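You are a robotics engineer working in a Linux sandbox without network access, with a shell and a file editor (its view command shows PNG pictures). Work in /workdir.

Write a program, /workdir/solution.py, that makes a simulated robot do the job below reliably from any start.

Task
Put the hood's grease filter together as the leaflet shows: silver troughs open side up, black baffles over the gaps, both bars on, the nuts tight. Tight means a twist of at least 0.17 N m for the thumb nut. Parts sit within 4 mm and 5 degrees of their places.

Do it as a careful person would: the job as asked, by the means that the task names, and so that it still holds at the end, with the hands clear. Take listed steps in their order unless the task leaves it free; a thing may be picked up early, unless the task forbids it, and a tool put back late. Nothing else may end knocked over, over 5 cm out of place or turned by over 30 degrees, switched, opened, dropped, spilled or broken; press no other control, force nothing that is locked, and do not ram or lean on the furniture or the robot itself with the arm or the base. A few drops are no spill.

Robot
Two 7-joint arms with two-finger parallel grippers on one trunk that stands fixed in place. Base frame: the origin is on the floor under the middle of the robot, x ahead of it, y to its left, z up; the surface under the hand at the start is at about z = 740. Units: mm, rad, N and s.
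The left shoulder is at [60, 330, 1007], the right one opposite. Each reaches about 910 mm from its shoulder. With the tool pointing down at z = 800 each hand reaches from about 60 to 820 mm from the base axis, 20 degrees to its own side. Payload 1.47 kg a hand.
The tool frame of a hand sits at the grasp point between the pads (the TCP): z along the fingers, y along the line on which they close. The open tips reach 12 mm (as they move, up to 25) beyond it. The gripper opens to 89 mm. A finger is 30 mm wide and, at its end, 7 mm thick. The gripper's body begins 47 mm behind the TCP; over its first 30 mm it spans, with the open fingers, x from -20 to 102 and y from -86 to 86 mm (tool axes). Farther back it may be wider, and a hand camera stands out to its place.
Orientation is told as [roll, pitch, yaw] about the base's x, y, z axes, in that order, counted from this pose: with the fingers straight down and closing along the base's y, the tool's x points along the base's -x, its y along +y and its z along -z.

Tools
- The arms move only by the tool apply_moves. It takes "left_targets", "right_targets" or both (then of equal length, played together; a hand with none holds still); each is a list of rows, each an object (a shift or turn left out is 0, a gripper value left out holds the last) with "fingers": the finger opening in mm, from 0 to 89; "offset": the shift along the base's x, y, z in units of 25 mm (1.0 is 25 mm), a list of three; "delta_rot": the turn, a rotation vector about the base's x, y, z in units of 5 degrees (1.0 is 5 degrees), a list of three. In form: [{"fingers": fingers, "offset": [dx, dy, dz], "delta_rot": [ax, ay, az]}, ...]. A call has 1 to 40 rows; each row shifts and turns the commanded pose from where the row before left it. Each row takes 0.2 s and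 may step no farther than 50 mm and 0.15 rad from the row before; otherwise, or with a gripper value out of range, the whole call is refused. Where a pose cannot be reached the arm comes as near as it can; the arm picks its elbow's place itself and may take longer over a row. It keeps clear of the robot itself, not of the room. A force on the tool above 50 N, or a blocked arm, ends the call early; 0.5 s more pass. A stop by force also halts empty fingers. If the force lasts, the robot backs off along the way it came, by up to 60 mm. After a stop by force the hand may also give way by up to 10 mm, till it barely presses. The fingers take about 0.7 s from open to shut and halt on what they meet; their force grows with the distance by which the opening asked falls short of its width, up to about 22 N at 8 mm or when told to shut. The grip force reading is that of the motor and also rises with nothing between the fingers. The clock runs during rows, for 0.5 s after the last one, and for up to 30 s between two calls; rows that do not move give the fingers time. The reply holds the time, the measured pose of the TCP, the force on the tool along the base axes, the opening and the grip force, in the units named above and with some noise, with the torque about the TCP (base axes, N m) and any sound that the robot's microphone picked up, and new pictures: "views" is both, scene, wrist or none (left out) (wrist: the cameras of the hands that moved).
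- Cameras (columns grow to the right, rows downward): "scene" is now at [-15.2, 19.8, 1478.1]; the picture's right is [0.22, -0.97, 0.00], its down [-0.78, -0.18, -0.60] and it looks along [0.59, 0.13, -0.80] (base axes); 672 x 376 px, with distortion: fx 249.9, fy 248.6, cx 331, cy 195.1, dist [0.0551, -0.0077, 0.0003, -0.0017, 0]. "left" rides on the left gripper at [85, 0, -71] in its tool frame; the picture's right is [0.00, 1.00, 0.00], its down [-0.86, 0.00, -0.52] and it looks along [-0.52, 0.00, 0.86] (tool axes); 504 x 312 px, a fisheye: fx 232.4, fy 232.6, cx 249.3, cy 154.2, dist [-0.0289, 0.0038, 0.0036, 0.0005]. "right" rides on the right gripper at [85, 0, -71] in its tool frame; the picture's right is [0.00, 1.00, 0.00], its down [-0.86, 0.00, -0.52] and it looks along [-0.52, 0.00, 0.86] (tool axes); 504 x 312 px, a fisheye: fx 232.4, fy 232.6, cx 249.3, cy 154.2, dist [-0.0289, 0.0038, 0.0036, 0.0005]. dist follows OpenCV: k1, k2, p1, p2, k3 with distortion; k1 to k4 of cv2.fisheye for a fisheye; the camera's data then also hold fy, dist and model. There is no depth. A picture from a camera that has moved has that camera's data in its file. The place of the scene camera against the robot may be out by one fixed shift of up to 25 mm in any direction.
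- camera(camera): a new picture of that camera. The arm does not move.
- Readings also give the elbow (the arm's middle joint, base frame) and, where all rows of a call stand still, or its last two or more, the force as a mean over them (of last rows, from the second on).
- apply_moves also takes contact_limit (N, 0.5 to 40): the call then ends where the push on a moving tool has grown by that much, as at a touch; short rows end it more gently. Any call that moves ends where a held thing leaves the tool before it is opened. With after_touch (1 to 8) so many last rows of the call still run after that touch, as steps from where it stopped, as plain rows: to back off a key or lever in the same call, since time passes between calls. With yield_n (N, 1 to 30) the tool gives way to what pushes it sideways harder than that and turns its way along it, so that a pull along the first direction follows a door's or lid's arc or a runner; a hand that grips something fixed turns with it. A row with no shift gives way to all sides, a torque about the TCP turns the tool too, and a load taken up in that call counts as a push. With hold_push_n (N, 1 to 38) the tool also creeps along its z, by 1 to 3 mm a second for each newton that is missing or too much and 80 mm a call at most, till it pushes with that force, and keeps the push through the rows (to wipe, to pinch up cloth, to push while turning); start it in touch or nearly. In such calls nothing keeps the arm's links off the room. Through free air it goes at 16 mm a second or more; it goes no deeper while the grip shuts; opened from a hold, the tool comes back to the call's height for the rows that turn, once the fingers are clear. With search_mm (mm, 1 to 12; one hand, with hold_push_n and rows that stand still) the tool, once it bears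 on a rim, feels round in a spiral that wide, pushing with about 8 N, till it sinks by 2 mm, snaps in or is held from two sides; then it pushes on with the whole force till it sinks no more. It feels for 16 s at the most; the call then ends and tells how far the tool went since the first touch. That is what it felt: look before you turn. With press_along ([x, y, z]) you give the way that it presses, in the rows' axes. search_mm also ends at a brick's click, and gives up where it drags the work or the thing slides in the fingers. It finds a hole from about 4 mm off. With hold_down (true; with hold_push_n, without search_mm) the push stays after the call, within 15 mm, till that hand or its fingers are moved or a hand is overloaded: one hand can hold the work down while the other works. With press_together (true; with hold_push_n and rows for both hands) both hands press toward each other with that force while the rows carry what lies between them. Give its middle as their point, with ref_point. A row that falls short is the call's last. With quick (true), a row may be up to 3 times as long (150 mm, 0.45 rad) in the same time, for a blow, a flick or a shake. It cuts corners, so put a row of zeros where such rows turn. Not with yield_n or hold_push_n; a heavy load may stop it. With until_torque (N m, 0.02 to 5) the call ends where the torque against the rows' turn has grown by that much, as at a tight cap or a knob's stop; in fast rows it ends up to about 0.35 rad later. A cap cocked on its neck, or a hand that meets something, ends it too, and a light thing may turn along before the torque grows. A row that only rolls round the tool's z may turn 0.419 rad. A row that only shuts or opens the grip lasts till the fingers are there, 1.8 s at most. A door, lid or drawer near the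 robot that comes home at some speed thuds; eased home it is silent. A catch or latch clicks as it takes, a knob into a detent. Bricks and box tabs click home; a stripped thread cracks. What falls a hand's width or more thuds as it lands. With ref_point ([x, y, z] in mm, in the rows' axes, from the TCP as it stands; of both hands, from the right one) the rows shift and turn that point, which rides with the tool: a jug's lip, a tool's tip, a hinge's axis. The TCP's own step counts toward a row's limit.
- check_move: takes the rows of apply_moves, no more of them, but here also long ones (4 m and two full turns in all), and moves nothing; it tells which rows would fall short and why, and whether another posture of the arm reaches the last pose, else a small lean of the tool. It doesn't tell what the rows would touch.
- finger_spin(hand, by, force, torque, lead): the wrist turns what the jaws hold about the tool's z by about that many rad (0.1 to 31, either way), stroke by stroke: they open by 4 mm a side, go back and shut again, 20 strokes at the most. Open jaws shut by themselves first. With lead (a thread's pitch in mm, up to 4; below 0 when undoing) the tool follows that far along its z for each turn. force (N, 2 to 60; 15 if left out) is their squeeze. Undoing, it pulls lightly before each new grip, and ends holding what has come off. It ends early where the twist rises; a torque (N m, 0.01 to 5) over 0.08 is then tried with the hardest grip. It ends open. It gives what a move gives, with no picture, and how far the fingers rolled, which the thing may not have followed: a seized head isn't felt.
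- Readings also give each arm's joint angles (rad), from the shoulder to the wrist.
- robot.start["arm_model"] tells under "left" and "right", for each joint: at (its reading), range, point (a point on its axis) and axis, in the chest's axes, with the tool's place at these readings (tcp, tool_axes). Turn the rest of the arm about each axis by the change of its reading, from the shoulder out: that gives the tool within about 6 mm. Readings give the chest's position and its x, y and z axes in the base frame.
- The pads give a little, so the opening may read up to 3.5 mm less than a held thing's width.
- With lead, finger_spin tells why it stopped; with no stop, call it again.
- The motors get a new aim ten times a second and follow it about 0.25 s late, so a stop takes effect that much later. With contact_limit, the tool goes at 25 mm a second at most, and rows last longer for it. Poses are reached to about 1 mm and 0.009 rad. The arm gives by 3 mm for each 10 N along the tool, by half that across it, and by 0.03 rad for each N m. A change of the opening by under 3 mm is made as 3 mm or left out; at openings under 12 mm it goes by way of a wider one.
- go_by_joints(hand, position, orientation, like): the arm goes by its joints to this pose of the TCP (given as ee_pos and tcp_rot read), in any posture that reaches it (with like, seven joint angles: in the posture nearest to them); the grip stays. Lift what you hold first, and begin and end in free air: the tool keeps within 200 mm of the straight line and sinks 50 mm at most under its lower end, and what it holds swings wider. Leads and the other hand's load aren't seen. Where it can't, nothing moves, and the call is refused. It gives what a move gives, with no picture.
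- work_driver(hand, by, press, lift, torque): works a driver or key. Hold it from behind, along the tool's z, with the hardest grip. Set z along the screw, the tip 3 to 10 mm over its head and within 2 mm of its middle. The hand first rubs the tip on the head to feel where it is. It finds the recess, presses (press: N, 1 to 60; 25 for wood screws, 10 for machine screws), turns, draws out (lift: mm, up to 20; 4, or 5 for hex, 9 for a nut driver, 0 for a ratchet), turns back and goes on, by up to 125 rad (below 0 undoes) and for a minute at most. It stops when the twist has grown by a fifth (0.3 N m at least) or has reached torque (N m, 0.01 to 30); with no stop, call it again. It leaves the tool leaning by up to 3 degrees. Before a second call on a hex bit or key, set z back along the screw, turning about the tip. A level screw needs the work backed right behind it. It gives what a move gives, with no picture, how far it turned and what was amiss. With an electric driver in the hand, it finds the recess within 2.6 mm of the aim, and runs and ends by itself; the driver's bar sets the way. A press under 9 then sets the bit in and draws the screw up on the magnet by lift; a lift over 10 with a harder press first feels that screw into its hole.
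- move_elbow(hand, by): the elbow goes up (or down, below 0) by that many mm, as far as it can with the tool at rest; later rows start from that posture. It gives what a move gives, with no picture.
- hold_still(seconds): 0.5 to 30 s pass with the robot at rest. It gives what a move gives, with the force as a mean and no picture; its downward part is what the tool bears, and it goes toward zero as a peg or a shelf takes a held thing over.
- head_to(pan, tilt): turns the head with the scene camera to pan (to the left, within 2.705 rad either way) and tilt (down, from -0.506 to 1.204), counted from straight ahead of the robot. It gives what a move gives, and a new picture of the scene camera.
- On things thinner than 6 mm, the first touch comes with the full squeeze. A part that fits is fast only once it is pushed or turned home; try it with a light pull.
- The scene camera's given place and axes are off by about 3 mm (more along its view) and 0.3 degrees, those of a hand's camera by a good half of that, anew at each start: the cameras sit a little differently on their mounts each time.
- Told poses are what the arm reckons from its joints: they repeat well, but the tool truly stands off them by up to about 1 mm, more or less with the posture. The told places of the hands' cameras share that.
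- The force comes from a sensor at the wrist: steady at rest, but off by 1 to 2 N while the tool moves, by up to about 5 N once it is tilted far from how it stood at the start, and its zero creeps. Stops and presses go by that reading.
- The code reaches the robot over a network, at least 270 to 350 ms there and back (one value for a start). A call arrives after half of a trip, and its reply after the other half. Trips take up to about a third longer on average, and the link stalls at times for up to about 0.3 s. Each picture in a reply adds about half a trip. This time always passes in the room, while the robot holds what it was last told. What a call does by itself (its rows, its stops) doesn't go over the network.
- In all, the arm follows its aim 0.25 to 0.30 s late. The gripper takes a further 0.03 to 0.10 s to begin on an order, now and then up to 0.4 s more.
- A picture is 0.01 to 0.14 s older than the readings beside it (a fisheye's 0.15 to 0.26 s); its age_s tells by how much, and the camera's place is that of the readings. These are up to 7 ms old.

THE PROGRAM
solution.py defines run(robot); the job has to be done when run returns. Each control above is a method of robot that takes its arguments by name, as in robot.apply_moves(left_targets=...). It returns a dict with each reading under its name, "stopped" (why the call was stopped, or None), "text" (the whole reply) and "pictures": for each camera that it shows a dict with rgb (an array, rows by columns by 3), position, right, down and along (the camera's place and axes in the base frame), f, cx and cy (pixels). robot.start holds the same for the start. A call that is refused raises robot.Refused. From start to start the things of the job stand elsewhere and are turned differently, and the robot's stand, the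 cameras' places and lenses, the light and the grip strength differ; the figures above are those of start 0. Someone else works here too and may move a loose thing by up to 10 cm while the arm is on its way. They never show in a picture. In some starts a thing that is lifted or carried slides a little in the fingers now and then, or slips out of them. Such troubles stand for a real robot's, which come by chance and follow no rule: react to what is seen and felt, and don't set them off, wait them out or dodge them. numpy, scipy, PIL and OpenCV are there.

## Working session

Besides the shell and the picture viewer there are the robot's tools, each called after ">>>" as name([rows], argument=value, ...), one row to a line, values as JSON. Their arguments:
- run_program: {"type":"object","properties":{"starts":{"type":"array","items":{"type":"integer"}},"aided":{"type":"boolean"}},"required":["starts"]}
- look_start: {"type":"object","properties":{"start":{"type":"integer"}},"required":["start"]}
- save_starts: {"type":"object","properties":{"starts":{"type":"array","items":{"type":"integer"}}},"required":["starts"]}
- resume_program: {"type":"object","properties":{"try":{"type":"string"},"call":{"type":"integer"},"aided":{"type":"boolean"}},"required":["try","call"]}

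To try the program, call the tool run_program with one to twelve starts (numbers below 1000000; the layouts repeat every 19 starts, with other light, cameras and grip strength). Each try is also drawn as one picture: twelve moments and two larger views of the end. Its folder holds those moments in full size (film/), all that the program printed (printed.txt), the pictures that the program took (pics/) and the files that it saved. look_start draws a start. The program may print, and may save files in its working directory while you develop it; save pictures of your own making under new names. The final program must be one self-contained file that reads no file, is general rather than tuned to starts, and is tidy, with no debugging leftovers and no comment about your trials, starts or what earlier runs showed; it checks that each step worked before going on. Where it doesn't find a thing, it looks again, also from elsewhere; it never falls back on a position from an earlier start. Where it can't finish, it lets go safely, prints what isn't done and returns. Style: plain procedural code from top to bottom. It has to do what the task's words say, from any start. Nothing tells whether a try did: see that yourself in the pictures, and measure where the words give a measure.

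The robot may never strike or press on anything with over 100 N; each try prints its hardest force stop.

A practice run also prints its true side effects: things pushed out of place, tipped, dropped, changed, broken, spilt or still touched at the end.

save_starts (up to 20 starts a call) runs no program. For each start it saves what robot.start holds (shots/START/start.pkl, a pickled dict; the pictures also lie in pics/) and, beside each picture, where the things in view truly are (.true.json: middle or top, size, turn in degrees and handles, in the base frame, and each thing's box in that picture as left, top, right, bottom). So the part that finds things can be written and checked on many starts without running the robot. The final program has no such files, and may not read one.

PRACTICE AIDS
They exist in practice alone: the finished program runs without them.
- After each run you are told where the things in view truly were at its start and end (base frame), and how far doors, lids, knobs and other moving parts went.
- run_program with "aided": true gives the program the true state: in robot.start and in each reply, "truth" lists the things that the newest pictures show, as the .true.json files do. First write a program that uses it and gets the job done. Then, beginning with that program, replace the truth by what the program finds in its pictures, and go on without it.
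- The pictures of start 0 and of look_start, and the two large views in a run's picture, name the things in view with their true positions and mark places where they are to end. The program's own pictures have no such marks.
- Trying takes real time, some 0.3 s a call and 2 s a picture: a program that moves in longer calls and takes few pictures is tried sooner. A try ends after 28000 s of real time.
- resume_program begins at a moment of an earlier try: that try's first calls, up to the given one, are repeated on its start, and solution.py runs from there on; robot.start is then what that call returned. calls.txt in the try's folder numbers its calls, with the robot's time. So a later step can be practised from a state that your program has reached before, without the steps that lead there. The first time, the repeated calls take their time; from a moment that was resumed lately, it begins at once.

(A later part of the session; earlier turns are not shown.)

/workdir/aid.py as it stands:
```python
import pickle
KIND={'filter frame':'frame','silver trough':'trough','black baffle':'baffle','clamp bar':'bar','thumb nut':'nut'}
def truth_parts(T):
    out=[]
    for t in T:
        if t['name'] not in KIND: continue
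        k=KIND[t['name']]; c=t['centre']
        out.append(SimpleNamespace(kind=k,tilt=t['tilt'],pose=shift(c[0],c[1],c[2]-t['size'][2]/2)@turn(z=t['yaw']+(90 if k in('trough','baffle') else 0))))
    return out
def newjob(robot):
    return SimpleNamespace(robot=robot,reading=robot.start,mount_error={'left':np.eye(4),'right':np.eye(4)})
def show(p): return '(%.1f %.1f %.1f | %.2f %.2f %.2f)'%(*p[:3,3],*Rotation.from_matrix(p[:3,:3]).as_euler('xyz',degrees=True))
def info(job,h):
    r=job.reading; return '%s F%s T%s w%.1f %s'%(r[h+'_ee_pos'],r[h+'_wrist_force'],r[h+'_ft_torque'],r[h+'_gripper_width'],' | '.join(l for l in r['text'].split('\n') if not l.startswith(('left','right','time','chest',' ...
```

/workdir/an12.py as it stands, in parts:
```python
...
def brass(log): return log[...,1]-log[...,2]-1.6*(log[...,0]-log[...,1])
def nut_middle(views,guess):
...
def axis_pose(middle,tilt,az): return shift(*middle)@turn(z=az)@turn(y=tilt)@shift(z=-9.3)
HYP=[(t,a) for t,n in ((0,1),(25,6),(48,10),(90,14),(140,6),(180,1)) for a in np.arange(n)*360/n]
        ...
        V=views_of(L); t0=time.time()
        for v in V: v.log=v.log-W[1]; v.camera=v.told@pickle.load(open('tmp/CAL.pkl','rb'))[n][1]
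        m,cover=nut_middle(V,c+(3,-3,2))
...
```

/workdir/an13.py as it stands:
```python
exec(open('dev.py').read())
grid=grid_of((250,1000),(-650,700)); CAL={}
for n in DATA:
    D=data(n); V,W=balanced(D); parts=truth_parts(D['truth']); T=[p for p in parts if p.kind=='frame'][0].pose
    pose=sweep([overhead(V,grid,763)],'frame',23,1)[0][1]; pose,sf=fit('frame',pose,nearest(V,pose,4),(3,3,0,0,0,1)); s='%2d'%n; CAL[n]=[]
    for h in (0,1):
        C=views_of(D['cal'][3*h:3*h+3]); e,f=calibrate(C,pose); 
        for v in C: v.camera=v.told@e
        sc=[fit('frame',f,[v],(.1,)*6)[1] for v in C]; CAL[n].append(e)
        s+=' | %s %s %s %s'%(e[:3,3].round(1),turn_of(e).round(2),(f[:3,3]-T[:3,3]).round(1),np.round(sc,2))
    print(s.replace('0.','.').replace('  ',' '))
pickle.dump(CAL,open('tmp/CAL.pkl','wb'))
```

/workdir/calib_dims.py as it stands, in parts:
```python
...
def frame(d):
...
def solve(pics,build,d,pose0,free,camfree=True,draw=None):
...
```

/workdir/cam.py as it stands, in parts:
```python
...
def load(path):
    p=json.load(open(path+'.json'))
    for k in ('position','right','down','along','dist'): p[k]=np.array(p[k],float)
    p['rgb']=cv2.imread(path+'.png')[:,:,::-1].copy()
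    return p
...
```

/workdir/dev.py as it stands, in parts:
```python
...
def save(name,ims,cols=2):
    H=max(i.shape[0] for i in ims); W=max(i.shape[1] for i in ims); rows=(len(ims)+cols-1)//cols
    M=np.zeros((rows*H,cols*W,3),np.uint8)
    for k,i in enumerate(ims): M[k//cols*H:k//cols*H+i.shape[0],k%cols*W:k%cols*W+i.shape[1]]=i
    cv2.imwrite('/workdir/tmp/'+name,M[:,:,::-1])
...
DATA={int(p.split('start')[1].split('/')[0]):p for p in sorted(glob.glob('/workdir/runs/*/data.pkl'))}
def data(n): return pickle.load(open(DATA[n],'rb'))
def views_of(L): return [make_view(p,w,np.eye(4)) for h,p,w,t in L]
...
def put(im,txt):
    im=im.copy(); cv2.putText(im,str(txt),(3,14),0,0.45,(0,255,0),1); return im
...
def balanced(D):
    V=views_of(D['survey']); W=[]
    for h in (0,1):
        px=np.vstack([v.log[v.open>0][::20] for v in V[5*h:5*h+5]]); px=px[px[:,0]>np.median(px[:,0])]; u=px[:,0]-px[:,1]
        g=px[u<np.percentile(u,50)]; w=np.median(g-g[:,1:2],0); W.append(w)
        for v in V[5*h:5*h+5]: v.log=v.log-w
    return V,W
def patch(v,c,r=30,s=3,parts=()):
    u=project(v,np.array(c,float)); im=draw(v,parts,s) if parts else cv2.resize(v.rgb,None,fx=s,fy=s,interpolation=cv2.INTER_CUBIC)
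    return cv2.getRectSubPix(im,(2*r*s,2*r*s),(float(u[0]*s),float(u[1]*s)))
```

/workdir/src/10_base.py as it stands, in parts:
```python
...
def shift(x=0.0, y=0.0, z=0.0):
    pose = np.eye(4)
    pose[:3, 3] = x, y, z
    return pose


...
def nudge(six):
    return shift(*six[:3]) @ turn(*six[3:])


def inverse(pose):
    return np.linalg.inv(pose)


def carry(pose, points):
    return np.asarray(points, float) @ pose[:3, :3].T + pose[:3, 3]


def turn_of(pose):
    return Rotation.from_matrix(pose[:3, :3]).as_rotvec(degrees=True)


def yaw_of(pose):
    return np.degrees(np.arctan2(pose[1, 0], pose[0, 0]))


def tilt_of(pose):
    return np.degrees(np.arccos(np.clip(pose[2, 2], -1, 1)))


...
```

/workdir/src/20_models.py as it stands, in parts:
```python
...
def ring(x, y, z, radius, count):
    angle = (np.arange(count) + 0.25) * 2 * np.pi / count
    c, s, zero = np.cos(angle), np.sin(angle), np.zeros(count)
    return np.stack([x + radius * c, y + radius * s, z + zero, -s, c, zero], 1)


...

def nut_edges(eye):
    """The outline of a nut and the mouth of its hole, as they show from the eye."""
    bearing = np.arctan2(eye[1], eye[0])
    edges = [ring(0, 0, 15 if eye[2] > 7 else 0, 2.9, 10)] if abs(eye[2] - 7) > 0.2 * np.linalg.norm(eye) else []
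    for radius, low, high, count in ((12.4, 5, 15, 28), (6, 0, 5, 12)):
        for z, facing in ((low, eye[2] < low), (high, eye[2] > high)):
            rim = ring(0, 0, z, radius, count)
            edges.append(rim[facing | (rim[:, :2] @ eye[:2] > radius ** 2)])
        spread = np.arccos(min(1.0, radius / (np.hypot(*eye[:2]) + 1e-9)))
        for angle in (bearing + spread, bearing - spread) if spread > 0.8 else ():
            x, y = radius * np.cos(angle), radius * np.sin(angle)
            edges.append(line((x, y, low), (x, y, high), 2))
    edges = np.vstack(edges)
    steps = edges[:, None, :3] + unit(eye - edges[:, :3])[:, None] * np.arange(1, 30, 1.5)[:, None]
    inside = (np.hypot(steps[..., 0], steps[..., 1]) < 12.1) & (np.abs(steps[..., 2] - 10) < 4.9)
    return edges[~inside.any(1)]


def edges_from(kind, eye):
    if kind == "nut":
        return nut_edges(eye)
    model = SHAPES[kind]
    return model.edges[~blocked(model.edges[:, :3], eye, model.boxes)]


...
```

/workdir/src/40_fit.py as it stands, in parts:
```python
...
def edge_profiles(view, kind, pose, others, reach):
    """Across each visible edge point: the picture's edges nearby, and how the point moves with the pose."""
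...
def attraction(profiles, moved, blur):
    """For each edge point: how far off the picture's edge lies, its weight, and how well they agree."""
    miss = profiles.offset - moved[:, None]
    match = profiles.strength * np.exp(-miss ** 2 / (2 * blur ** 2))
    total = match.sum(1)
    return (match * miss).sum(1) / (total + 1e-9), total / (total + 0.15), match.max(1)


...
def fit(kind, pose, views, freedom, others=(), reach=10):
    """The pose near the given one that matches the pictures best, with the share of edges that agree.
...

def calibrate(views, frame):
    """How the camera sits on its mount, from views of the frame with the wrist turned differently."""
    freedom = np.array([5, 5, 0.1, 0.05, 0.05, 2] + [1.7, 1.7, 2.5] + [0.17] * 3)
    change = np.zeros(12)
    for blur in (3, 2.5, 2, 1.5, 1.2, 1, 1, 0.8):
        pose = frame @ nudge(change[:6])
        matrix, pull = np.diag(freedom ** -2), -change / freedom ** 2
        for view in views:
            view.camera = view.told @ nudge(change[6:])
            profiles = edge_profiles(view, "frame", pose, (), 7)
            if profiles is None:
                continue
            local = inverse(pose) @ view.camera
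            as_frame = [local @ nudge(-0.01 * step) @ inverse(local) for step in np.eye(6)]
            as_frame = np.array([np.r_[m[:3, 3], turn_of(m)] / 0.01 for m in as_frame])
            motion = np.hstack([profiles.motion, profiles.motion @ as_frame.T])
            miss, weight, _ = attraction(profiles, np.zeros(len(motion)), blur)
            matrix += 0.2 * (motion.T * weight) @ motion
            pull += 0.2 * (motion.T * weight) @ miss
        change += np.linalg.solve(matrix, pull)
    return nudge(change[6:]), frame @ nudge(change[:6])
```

```bash
cd /workdir && python3 - <<'EOF'
s=open('src/40_fit.py').read()
s=s[:s.index('def calibrate(')]+'''def calibrate(views, frame):
    """How the camera sits on its mount, from views of the frame with the wrist turned differently."""
    freedom = np.array([5, 5, 0.1, 0.05, 0.05, 2] + [2.5, 2.5, 3] + [0.17] * 3)
    seen = [fit("frame", frame, [view], (4, 4, 3, 0, 0, 0.7), reach=14)[0] for view in views]
    matrix = np.vstack([np.hstack([frame[:3, :2], -view.told[:3, :3]]) for view in views])
    first = np.linalg.lstsq(matrix, np.hstack([(pose - frame)[:3, 3] for pose in seen]), rcond=None)[0]
    change = np.r_[first[:2], 0, 0, 0, np.median([yaw_of(inverse(frame) @ pose) for pose in seen]), first[2:], 0, 0, 0]
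    for blur in (2, 1.5, 1.2, 1, 1, 0.8):
        pose = frame @ nudge(change[:6])
        matrix, pull = np.diag(freedom ** -2), -change / freedom ** 2
        for view in views:
            view.camera = view.told @ nudge(change[6:])
            profiles = edge_profiles(view, "frame", pose, (), 5)
            local = inverse(pose) @ view.camera
            as_frame = [local @ nudge(-0.01 * step) @ inverse(local) for step in np.eye(6)]
            as_frame = np.array([np.r_[m[:3, 3], turn_of(m)] / 0.01 for m in as_frame])
            motion = np.hstack([profiles.motion, profiles.motion @ as_frame.T])
            miss, weight, _ = attraction(profiles, np.zeros(len(motion)), blur)
            matrix += 0.2 * (motion.T * weight) @ motion
            pull += 0.2 * (motion.T * weight) @ miss
        change += np.linalg.solve(matrix, pull)
    return nudge(change[6:]), frame @ nudge(change[:6])
'''
open('src/40_fit.py','w').write(s)
EOF
python3 an13.py;  python3 an12.py
```

```text
 0 | [ 1. -.8 2. ] [.19 .14 .07] [-.7 -.3 . ] [.66 .72 .73] | [ .5 1.6 -1.7] [ .1 -.06 -.05] [ .3 .7 -. ] [.76 .78 .76]
 1 | [-.4 .5 .4] [-.12 .05 .03] [-.6 .4 . ] [.72 .74 .76] | [ .3 -1.  2. ] [-.05 .07 .04] [ .6 -.  . ] [.82 .82 .77]
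10 | [-.6 -.1 -1.8] [-.02 -.  .01] [-.1 .2 -. ] [.78 .84 .85] | [ 1.7 2.7 -3.4] [-.07 .03 .01] [-.7 -.1 -. ] [.81 .79 .73]
11 | [ 1. -.5 .2] [-.05 .01 . ] [-1.2 .3 . ] [.67 .71 .72] | [ .8 -1.1 1.4] [ .03 -.05 -.03] [-.4 1.2 . ] [.75 .77 .7 ]
13 | [1.5 . .5] [-.13 .01 -.01] [1.6 .2 . ] [.76 .77 .83] | [-.1 1. -2. ] [-.09 -.01 -. ] [ .3 -.1 -. ] [.83 .83 .78]
14 | [-.6 .8 -1.6] [ .07 -.  . ] [-.8 -2.3 -. ] [.77 .85 .83] | [3. 1.3 1.3] [ .05 .  -.02] [-.6 -.4 . ] [.76 .79 .77]
17 | [ . -.2 .3] [ .  -.02 -.02] [-1.3 .  . ] [.8 .83 .86] | [-1.5 1.2 -1.9] [-.15 -.  -. ] [ .6 .7 -. ] [.78 .81 .8 ]
18 | [-1.  1.1 1.9] [-.04 -.  -. ] [-1.2 .8 . ] [.78 .86 .81] | [-1.2 1.7 2.7] [-.09 -.08 -.04] [.7 1.1 . ] [.74 .78 .73]
 3 | [-.5 -1.9 -2.7] [-.02 .01 .01] [-1.8 -.9 -. ] [.64 .72 .73] | [ 2.1 -.3 -.8] [.08 .03 .01] [-.5 .1 -. ] [.83 .84 .78]
 4 | [-1.7 -2.1 -2.7] [.02 .11 .08] [-.3 1.3 -. ] [.73 .74 .78] | [ .3 -1.9 .7] [ .12 -.05 -.04] [.4 .3 . ] [.79 .8 .76]
 8 | [ 1.4 -.8 -1.4] [ .05 .02 -.01] [-1.  .1 -. ] [.78 .81 .84] | [-1.8 .5 -5.5] [-.06 -.01 .01] [ .4 -.3 -. ] [.8 .79 .75]
 9 | [1.8 .4 .4] [-.02 .02 -. ] [-.9 .3 . ] [.73 .78 .8 ] | [.3 1.7 2.4] [.02 .01 .01] [-1.1 .4 . ] [.82 .86 .79]
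 0 | t0 2 az-137 e1.1 c.91 s.77/.66 | t44 44 az179 e.4 c.87 s.72/.62 | t0 15 az-115 e2.0 c.91 s.72/.67 | t15 23 az-176 e.8 c.89 s.78/.70 0.4
 1 | t0 2 az80 e.9 c.92 s.82/.71 | t0 4 az115 e1.2 c.93 s.84/.66 | t90 91 az-174 e.4 c.76 s.74/.62 | t0 3 az126 e.7 c.92 s.82/.66 0.4
10 | t0 1 az35 e2.2 c.92 s.74/.58 | t51 54 az-179 e1.3 c.82 s.74/.60 | t42 44 az175 e1.1 c.89 s.75/.58 | t0 2 az156 e1.6 c.91 s.74/.61 0.4
11 | t0 2 az-172 e1.2 c.92 s.76/.60 | t41 44 az2 e2.9 c.84 s.68/.61 | t47 47 az1 e1.9 c.84 s.69/.64 | t0 5 az-115 e1.6 c.91 s.76/.62 0.4
13 | t0 1 az-25 e1.6 c.89 s.83/.64 | t36 35 az-1 e.6 c.80 s.82/.69 | t45 46 az177 e.9 c.87 s.76/.65 | t0 4 az-149 e2.1 c.87 s.76/.66 0.4
14 | t44 45 az177 e1.1 c.87 s.79/.64 | t90 92 az-174 e.5 c.75 s.68/.64 | t0 1 az6 e.7 c.92 s.82/.64 | t15 22 az-179 e1.1 c.91 s.78/.64 0.4
17 | t0 3 az-165 e1.2 c.91 s.79/.65 | t0 17 az-8 e3.2 c.90 s.73/.70 | t0 1 az-82 e1.2 c.90 s.77/.64 | t0 4 az7 e1.5 c.90 s.77/.64 0.4
18 | t90 89 az-178 e1.7 c.77 s.66/.59 | t0 1 az-170 e.8 c.93 s.73/.62 | t0 4 az87 e1.0 c.94 s.76/.61 | t90 90 az170 e1.3 c.77 s.65/.58 0.4
 3 | t0 2 az86 e.8 c.92 s.79/.62 | t0 7 az-23 e1.1 c.95 s.83/.68 | t0 3 az49 e1.1 c.92 s.79/.63 | t0 4 az50 e1.5 c.92 s.78/.63 0.4
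 4 | t0 2 az137 e1.6 c.90 s.76/.62 | t0 2 az25 e1.3 c.90 s.81/.63 | t0 4 az84 e1.1 c.91 s.78/.66 | t45 47 az-171 e1.2 c.87 s.79/.63 0.4
 8 | t0 0 az175 e1.0 c.93 s.73/.60 | t0 1 az174 e1.3 c.92 s.78/.62 | t45 48 az178 e1.9 c.86 s.78/.59 | t0 3 az73 e.7 c.92 s.76/.62 0.4
 9 | t0 1 az55 e1.9 c.93 s.77/.63 | t90 90 az-173 e1.1 c.78 s.72/.63 | t0 4 az120 e1.8 c.93 s.78/.65 | t0 4 az47 e1.9 c.93 s.79/.65 0.4
```

```bash
cd /workdir && cat > an14.py <<'EOF'
__name__='x'
exec(open('an12.py').read())
CAL=pickle.load(open('tmp/CAL.pkl','rb')); ims=[]
for n,k in ((0,2),(17,1),(14,3),(11,1)):
    D=data(n); _,W=balanced(D); c,t,L=D['nuts'][k]; V=views_of(L)
    for v in V: v.log=v.log-W[1]; v.camera=v.told@CAL[n][1]
    m,cover=nut_middle(V,c)
    R=sorted([fit('nut',axis_pose(m,*h),V,(1,1,1,12,12,0),reach=7) for h in HYP],key=lambda r:-r[1]); p=R[0][0]
    ims+=[put(patch(v,c,26,4,[('nut',p)]),'%d t%d'%(n,t)) for v in V]
    for v in V: v.rgb=np.dstack([(np.clip(brass(v.log)*2+.3,0,1)*255).astype(np.uint8)]*3)
    ims+=[patch(v,c,26,4,[('nut',p)]) for v in V]
save('m.png',ims,6)
EOF
python3 an14.py
```

```text
(no output)
```

View /workdir/tmp/m.png

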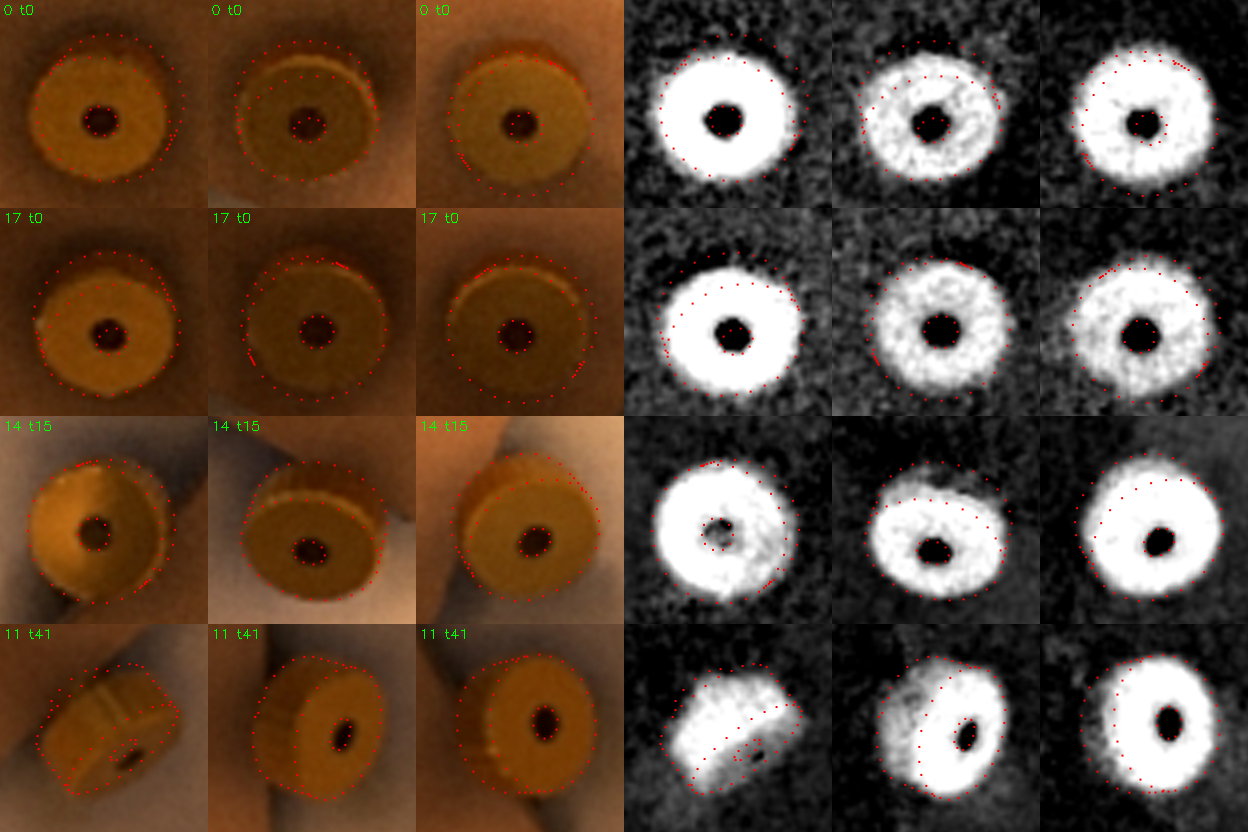

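```bash
cd /workdir && cat > an15.py <<'EOF'
__name__='x'
exec(open('an12.py').read())
CAL=pickle.load(open('tmp/CAL.pkl','rb')); S=[]
for n in DATA:
    D=data(n); _,W=balanced(D)
    for c,t,L in D['nuts']:
        V=views_of(L)
        for v in V: v.log=v.log-W[1]; v.camera=v.told@CAL[n][1]
        m,cover=nut_middle(V,c)
        p=shift(c[0],c[1],c[2]-7) if t==0 else max([fit('nut',axis_pose(m,*h),V,(1,1,1,12,12,0),reach=7) for h in HYP],key=lambda r:r[1])[0]
        S.append((t,p,V))
src=open('src/20_models.py').read(); src=src[src.index('def nut_edges'):src.index('def edges_from')]
def setm(P):
    s=src.replace('ring(0, 0, 15 if','ring(0, 0, %f if'%P['top']).replace('2.9, 10','%f, 10'%P['hole']).replace('((12.4, 5, 15, 28), (6, 0, 5, 12))','((%f, %f, %f, 28), (%f, 0, %f, 12))'%(P['r'],P['lo'],P['hi'],P['rc'],P['lo'])).replace('< 12.1','< %f'%(P['r']-.3)).replace('- 10) < 4.9','- %f) < %f'%((P['lo']+P['hi'])/2,(P['hi']-P['lo'])/2-.1))
    exec(s,globals())
def ev(P):
    setm(P); return np.mean([fit('nut',p,V,(1,1,1,0,0,0) if t==0 else (1,1,1,2,2,0),reach=5)[1] for t,p,V in S])
P=dict(top=15,hole=2.9,r=12.4,lo=5,hi=15,rc=6); b=ev(P)
for st in (.6,.3,.15):
  for it in range(2):
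    for k in ('r','hole','lo','hi','rc'):
        for d in (-st,st):
            while True:
                Q=dict(P); Q[k]+=d; e=ev(Q)
                if e>b+2e-4: P,b=Q,e
                else: break
  print({k:round(x,2) for k,x in P.items()},b)
EOF
time python3 an15.py
```

```text
{'top': 15, 'hole': 2.9, 'r': 12.4, 'lo': 5.0, 'hi': 13.8, 'rc': 7.2} 0.7860125529740322
{'top': 15, 'hole': 2.9, 'r': 12.4, 'lo': 5.0, 'hi': 13.8, 'rc': 7.2} 0.7860125529740322
{'top': 15, 'hole': 2.9, 'r': 12.4, 'lo': 4.85, 'hi': 13.65, 'rc': 7.35} 0.7870637646108288
real	0m38.227s
user	1m14.924s
sys	0m0.308s
```

```bash
cd /workdir && python3 - <<'EOF'
s=open('an15.py').read()
s=s[:s.index("P=dict(top")]+'''
fs=open('src/40_fit.py').read()
for P,sat in [(dict(top=15,hole=2.9,r=12.4,lo=5,hi=15,rc=6),'0.03'),(dict(top=15,hole=2.9,r=12.4,lo=5,hi=13.8,rc=7.2),'0.03'),(dict(top=15,hole=2.9,r=12.4,lo=5,hi=13.8,rc=7.2),'0.06'),(dict(top=15,hole=2.9,r=12.4,lo=5,hi=13.8,rc=7.2),'0.1'),(dict(top=15,hole=2.9,r=12.2,lo=5,hi=14.3,rc=7),'0.06'),(dict(top=15,hole=2.9,r=12,lo=5.5,hi=14.5,rc=7),'0.06')]:
    setm(P); exec(fs.replace('0.03 ** 2',sat+' ** 2')); E=[]; G=[]; Sc=[]
    for t,p0,V in S:
        m,cover=nut_middle(V,carry(p0,(0,0,8)))
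        R=sorted([fit('nut',axis_pose(m,*h),V,(1,1,1,12,12,0),reach=7) for h in HYP],key=lambda r:-r[1])
        p,sc=fit('nut',R[0][0],V,(1,1,1,4,4,0),reach=5)
        alt=[r for r in R if r[0][:3,2]@p[:3,2]<np.cos(np.radians(25))][0]
        E.append(abs(tilt_of(p)-t)); G.append(sc-alt[1]); Sc.append(sc)
    print(P,sat,np.sort(E)[[24,40,44,45,46,47]].round(1),np.sort(G)[:3].round(2),np.sort(Sc)[[0,24]].round(2))
'''
open('an15.py','w').write(s)
EOF
python3 an15.py
```

```text
{'top': 15, 'hole': 2.9, 'r': 12.4, 'lo': 5, 'hi': 15, 'rc': 6} 0.03 [ 2.5  4.4  7.4  8.2 14.9 17.2] [0.04 0.04 0.04] [0.64 0.77]
{'top': 15, 'hole': 2.9, 'r': 12.4, 'lo': 5, 'hi': 13.8, 'rc': 7.2} 0.03 [1.4 3.2 3.9 4.1 6.3 6.5] [0.07 0.07 0.09] [0.68 0.79]
{'top': 15, 'hole': 2.9, 'r': 12.4, 'lo': 5, 'hi': 13.8, 'rc': 7.2} 0.06 [1.2 2.8 3.6 3.8 4.2 6.4] [0.09 0.1  0.1 ] [0.56 0.7 ]
{'top': 15, 'hole': 2.9, 'r': 12.4, 'lo': 5, 'hi': 13.8, 'rc': 7.2} 0.1 [1.2 2.8 3.5 3.7 4.2 6.5] [0.07 0.08 0.09] [0.42 0.57]
{'top': 15, 'hole': 2.9, 'r': 12.2, 'lo': 5, 'hi': 14.3, 'rc': 7} 0.06 [1.7 3.8 4.1 4.8 5.6 6.6] [0.09 0.09 0.1 ] [0.57 0.7 ]
{'top': 15, 'hole': 2.9, 'r': 12, 'lo': 5.5, 'hi': 14.5, 'rc': 7} 0.06 [ 2.1  4.1  4.8  7.  15.3 15.5] [0.02 0.08 0.09] [0.57 0.68]
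```

```bash
cd /workdir
python3 -c "
import pickle,numpy as np
s=pickle.load(open('shots/1/start.pkl','rb')); print([k for k in s])
m=s['arm_model']['right']; print(type(m), m.keys() if isinstance(m,dict) else len(m))
J=m['joints'] if 'joints' in m else m
for j in J: print(j)
"; grep -h -i -A3 "reach\|short" runs/00[2-8]*/printed.txt | cut -c1-330 | head -20; grep -n check_move exp*.py | head
```

```text
['stopped', 'text', 'time', 'left_ee_pos', 'left_tcp_rot', 'left_wrist_force', 'left_ft_torque', 'left_gripper_width', 'left_finger_force', 'left_joint angles', 'left_elbow', 'right_ee_pos', 'right_tcp_rot', 'right_wrist_force', 'right_ft_torque', 'right_gripper_width', 'right_finger_force', 'right_joint angles', 'right_elbow', 'chest position', 'chest axes', 'head pan, tilt', 'pictures', 'arm_model']
<class 'dict'> dict_keys(['at', 'range', 'point', 'axis', 'slides', 'tcp', 'tool_axes'])
at
range
point
axis
slides
tcp
tool_axes
{'stopped': None, 'text': 'right hand would fall short: row 10 (row 10: the arm is stretched; short by 9.0 mm and 0.0 rad; no clear posture reaches the last pose from here)', 'right hand would fall short': 'row 10 (row 10: the arm is stretched; short by 9.0 mm and 0.0 rad; no clear posture reaches the last pose from here)', 'pic
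{'stopped': None, 'text': 'right hand would fall short: row 9, 10 (row 9: the arm is stretched; short by 33.0 mm and 0.105 rad; no clear posture reaches the last pose from here)', 'right hand would fall short': 'row 9, 10 (row 9: the arm is stretched; short by 33.0 mm and 0.105 rad; no clear posture reaches the last pose from he
{'stopped': None, 'text': 'every row is in reach', 'every row is in reach': '', 'pictures': {}}
{'stopped': None, 'text': 'right hand would fall short: row 9, 10 (row 9: the arm is stretched; short by 9.0 mm and 0.035 rad; no clear posture reaches the last pose from here; it does with the tool turned by [0.367, -0.367, 0.0] rad about the base axes)', 'right hand would fall short': 'row 9, 10 (row 9: the arm is stretched; s
right to [536.8 -84.1 800. ] at [537.2 -84.1 800.7] rot err 0.014 F [0.4, 0.3, 0.6] w 88.7 stop None t 73.9
[0.944, 0.51, -0.506, 1.937, 0.33, 0.789, -3.06] [188.1, -197.0, 1240.0]
right to [497.5 -91.1 800. ] at [498.1 -91.3 799.5] rot err 0.007 F [0.5, 0.3, 0.2] w 88.7 stop None t 75.7
exp2.py:19:        r=robot.check_move(right_targets=rows_to(p0,Ra,p,R,n=10))
```

```bash
cd /workdir && cat build.sh && cat src/10_base.py src/20_models.py
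```

```text
#!/bin/bash
cd /workdir; cat src/*.py "$@" > solution.py; python3 -m py_compile solution.py
"""Assemble the grease filter: five troughs, four baffles, two clamp bars, four thumb nuts.

Lengths are in mm and poses are 4x4 matrices in the base frame. A part's own frame has its
origin in the middle of its underside, x along its length and z up.
"""
from types import SimpleNamespace

import cv2
import numpy as np
from scipy import fft
from scipy.spatial.transform import Rotation

TABLE = 740.0
BOARD = 8.0
SIDE = {"left": 1, "right": -1}
OTHER = {"left": "right", "right": "left"}
UP = np.array([0.0, 0.0, 1.0])
FINGERS_DOWN = np.diag([-1.0, 1.0, -1.0, 1.0])
SIGNS = ((1, 1), (1, -1), (-1, 1), (-1, -1))


class GiveUp(Exception):
    """A step cannot be finished."""


# ---------------------------------------------------------------- poses

def shift(x=0.0, y=0.0, z=0.0):
    pose = np.eye(4)
    pose[:3, 3] = x, y, z
    return pose


def turn(x=0.0, y=0.0, z=0.0):
    """The turn by a rotation vector given in degrees."""
    pose = np.eye(4)
    pose[:3, :3] = Rotation.from_rotvec([x, y, z], degrees=True).as_matrix()
    return pose


def nudge(six):
    return shift(*six[:3]) @ turn(*six[3:])


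def inverse(pose):
    return np.linalg.inv(pose)


def carry(pose, points):
    return np.asarray(points, float) @ pose[:3, :3].T + pose[:3, 3]


def turn_of(pose):
    return Rotation.from_matrix(pose[:3, :3]).as_rotvec(degrees=True)


def yaw_of(pose):
    return np.degrees(np.arctan2(pose[1, 0], pose[0, 0]))


def tilt_of(pose):
    return np.degrees(np.arccos(np.clip(pose[2, 2], -1, 1)))


def level(pose, z=TABLE):
    return shift(pose[0, 3], pose[1, 3], z) @ turn(z=yaw_of(pose))


def unit(vectors):
    return vectors / (np.linalg.norm(vectors, axis=-1, keepdims=True) + 1e-12)


def apart(a, b):
    """The level distance between two poses."""
    return float(np.linalg.norm(a[:2, 3] - b[:2, 3]))


# ---------------------------------------------------------------- shapes of the parts

def line(start, end, spacing=5.0):
    """Points on a straight edge, each with its direction."""
    start, end = np.array(start, float), np.array(end, float)
    length = np.linalg.norm(end - start)
    count = max(2, round(length / spacing))
    along = 0.5 + ((np.arange(count) + 0.5) / count - 0.5) * (1 - 1 / length)
    return np.hstack([start + along[:, None] * (end - start), np.tile((end - start) / length, (count, 1))])


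def ring(x, y, z, radius, count):
    angle = (np.arange(count) + 0.25) * 2 * np.pi / count
    c, s, zero = np.cos(angle), np.sin(angle), np.zeros(count)
    return np.stack([x + radius * c, y + radius * s, z + zero, -s, c, zero], 1)


def shape(size, edges, boxes):
    """A part that is symmetric in x and y, from the edges and solid boxes of one quarter."""
    edges, boxes = np.vstack(edges), np.array(boxes, float)
    mirrored = [np.sort(boxes * (a, b, 1), axis=1) for a, b in SIGNS]
    for k, (a, b) in enumerate(SIGNS):
        for axis, sign in enumerate((a, b)):
            middle = boxes[:, 0, axis] == 0
            mirrored[k][middle, :, axis] = boxes[middle, 1, axis][:, None] * (-1, 1)
    return SimpleNamespace(size=np.array(size, float), boxes=np.unique(np.vstack(mirrored), axis=0),
                           edges=np.vstack([edges * (a, b, 1, a, b, 1) for a, b in SIGNS]))


def frame_shape():
    rim, block, ledge, tooth = 23, 24, 3.9, 22
    edges = [line((0, y, z), (112, y, z), 7) for y, z in ((100, rim), (96, rim), (96, ledge), (72, ledge), (100, 0))]
    edges += [line((x, 0, z), (x, 70, z), 7) for x, z in ((135, rim), (130.3, rim), (130.3, 0), (135, 0))]
    edges += [line((112, y, block), (135, y, block)) for y in (70, 100)]
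    edges += [line((x, 70, z), (x, 97, z)) for x, z in ((112, block), (135, block), (112, ledge))]
    edges += [line((x, y, ledge), (x, y, block), 7) for x, y in ((112, 70), (135, 100))]
    boxes = [((0, 96, 0), (135, 100, rim)), ((130.3, 0, 0), (135, 100, rim)),
             ((112, 70, 0), (135, 100, block)), ((0, 72, 0), (135, 100, ledge)), ((121, 82.5, 0), (126, 87.5, 38))]
    for x in (24, 72):
        for half, z in ((6.1, tooth), (8, ledge)):
            edges += [line((x + s * half, 77.1, z), (x + s * half, 95.5, z)) for s in (1, -1)]
            edges += [line((x - half, 77.1, z), (x + half, 77.1, z))]
        boxes += [((x - 6.1, 77.1, 0), (x + 6.1, 95.5, tooth)), ((x - 8, 77.1, 0), (x + 8, 95.5, 14))]
    return shape((270, 200, 24), edges, boxes)


def channel_shape(half, height, web):
    """A U of thin sheet whose web starts at the given height."""
    sheet = 1.0
    inner = half - sheet
    edges = [line((0, half, z), (95, half, z), 6) for z in (0, height)]
    edges += [line((95, half, 0), (95, half, height), 4), line((95, 0, web + sheet), (95, half, web + sheet), 2.5)]
    if web == 0:
        edges += [line((0, inner, sheet), (95, inner, sheet), 9)]
    return shape((190, 2 * half, height), edges,
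                 [((0, inner, 0), (95, half, height)), ((0, 0, web), (95, half, web + sheet))])


def bar_shape():
    edges = [line((0, 11.1, 5), (131, 11.1, 5), 6), line((134, 0, 5), (134, 9, 5), 2.5), ring(123.5, 0, 5, 3.15, 5),
             line((0, 11.1, 0), (131, 11.1, 0), 12), line((0, 5.4, 20.6), (28, 5.4, 20.6), 6),
             line((0, 5.8, 5), (28, 5.8, 5), 6), line((29.7, 0, 5), (29.7, 4.5, 5), 2),
             line((29.2, 0, 20.6), (29.2, 4.5, 20.6), 2), line((29.3, 5.3, 6), (29.3, 5.3, 19), 4)]
    return shape((268, 22, 22), edges, [((0, 0, 0), (134, 11.1, 5)), ((0, 0, 0), (29.2, 5.3, 20.6))])


SHAPES = {"frame": frame_shape(), "trough": channel_shape(15, 16, 0), "baffle": channel_shape(15.5, 14, 13),
          "bar": bar_shape(), "nut": shape((25, 25, 15), [ring(0, 0, 15, 12.5, 4)], [((0, 0, 0), (10.5, 10.5, 15))])}
COUNT = {"trough": 5, "baffle": 4, "bar": 2, "nut": 4}
PLACES = {"trough": [shift(x, 0, 4) @ turn(z=90) for x in (-96, -48, 0, 48, 96)],
          "baffle": [shift(x, 0, 10) @ turn(z=90) for x in (-72, -24, 24, 72)],
          "bar": [shift(0, y, 24) for y in (-85, 85)],
          "nut": [shift(123.5 * a, 85 * b, 29) for a, b in SIGNS]}


def blocked(points, eye, boxes):
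    """Which points are hidden from the eye by one of the boxes."""
    way = eye - points
    way = np.where(np.abs(way) < 1e-9, 1e-9, way)[:, None]
    a, b = (boxes[:, 0] + 0.05 - points[:, None]) / way, (boxes[:, 1] - 0.05 - points[:, None]) / way
    enter, leave = np.minimum(a, b).max(2), np.maximum(a, b).min(2)
    return ((enter < leave) & (leave > 0) & (enter < 1)).any(1)


def nut_edges(eye):
    """The outline of a nut and the mouth of its hole, as they show from the eye."""
    bearing = np.arctan2(eye[1], eye[0])
    edges = [ring(0, 0, 15 if eye[2] > 7 else 0, 2.9, 10)] if abs(eye[2] - 7) > 0.2 * np.linalg.norm(eye) else []
    for radius, low, high, count in ((12.4, 5, 15, 28), (6, 0, 5, 12)):
        for z, facing in ((low, eye[2] < low), (high, eye[2] > high)):
            rim = ring(0, 0, z, radius, count)
            edges.append(rim[facing | (rim[:, :2] @ eye[:2] > radius ** 2)])
        spread = np.arccos(min(1.0, radius / (np.hypot(*eye[:2]) + 1e-9)))
        for angle in (bearing + spread, bearing - spread) if spread > 0.8 else ():
            x, y = radius * np.cos(angle), radius * np.sin(angle)
            edges.append(line((x, y, low), (x, y, high), 2))
    edges = np.vstack(edges)
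    steps = edges[:, None, :3] + unit(eye - edges[:, :3])[:, None] * np.arange(1, 30, 1.5)[:, None]
    inside = (np.hypot(steps[..., 0], steps[..., 1]) < 12.1) & (np.abs(steps[..., 2] - 10) < 4.9)
    return edges[~inside.any(1)]


def edges_from(kind, eye):
    if kind == "nut":
        return nut_edges(eye)
    model = SHAPES[kind]
    return model.edges[~blocked(model.edges[:, :3], eye, model.boxes)]


def fingertip(opening):
    """How far the fingertips reach beyond the tool's grasp point."""
    return float(np.interp(opening, (0, 10, 20, 30, 38, 45, 60, 75, 89),
                           (24.4, 25, 25.4, 25.2, 24.6, 23.6, 21.1, 17.4, 12.4)))


def finger_hulls(opening):
    """Corner points, in the tool's frame, of the convex pieces of both fingers."""
    y, z = opening / 2, fingertip(opening)
    pieces = ((15, ((y, z), (y + 7, z), (y, z - 15), (y + 7, z - 15))),
              (15, ((y, z - 15), (y + 12.5, z - 15), (y, z - 52), (y + 14, z - 52))),
              (12, ((y + 2, z - 48), (y + 17, z - 44), (y + 41, z - 72), (y + 2, z - 72))))
    return [np.array([(x, side * v, w) for x in (-half, half) for v, w in outline])
            for side in (1, -1) for half, outline in pieces]
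```

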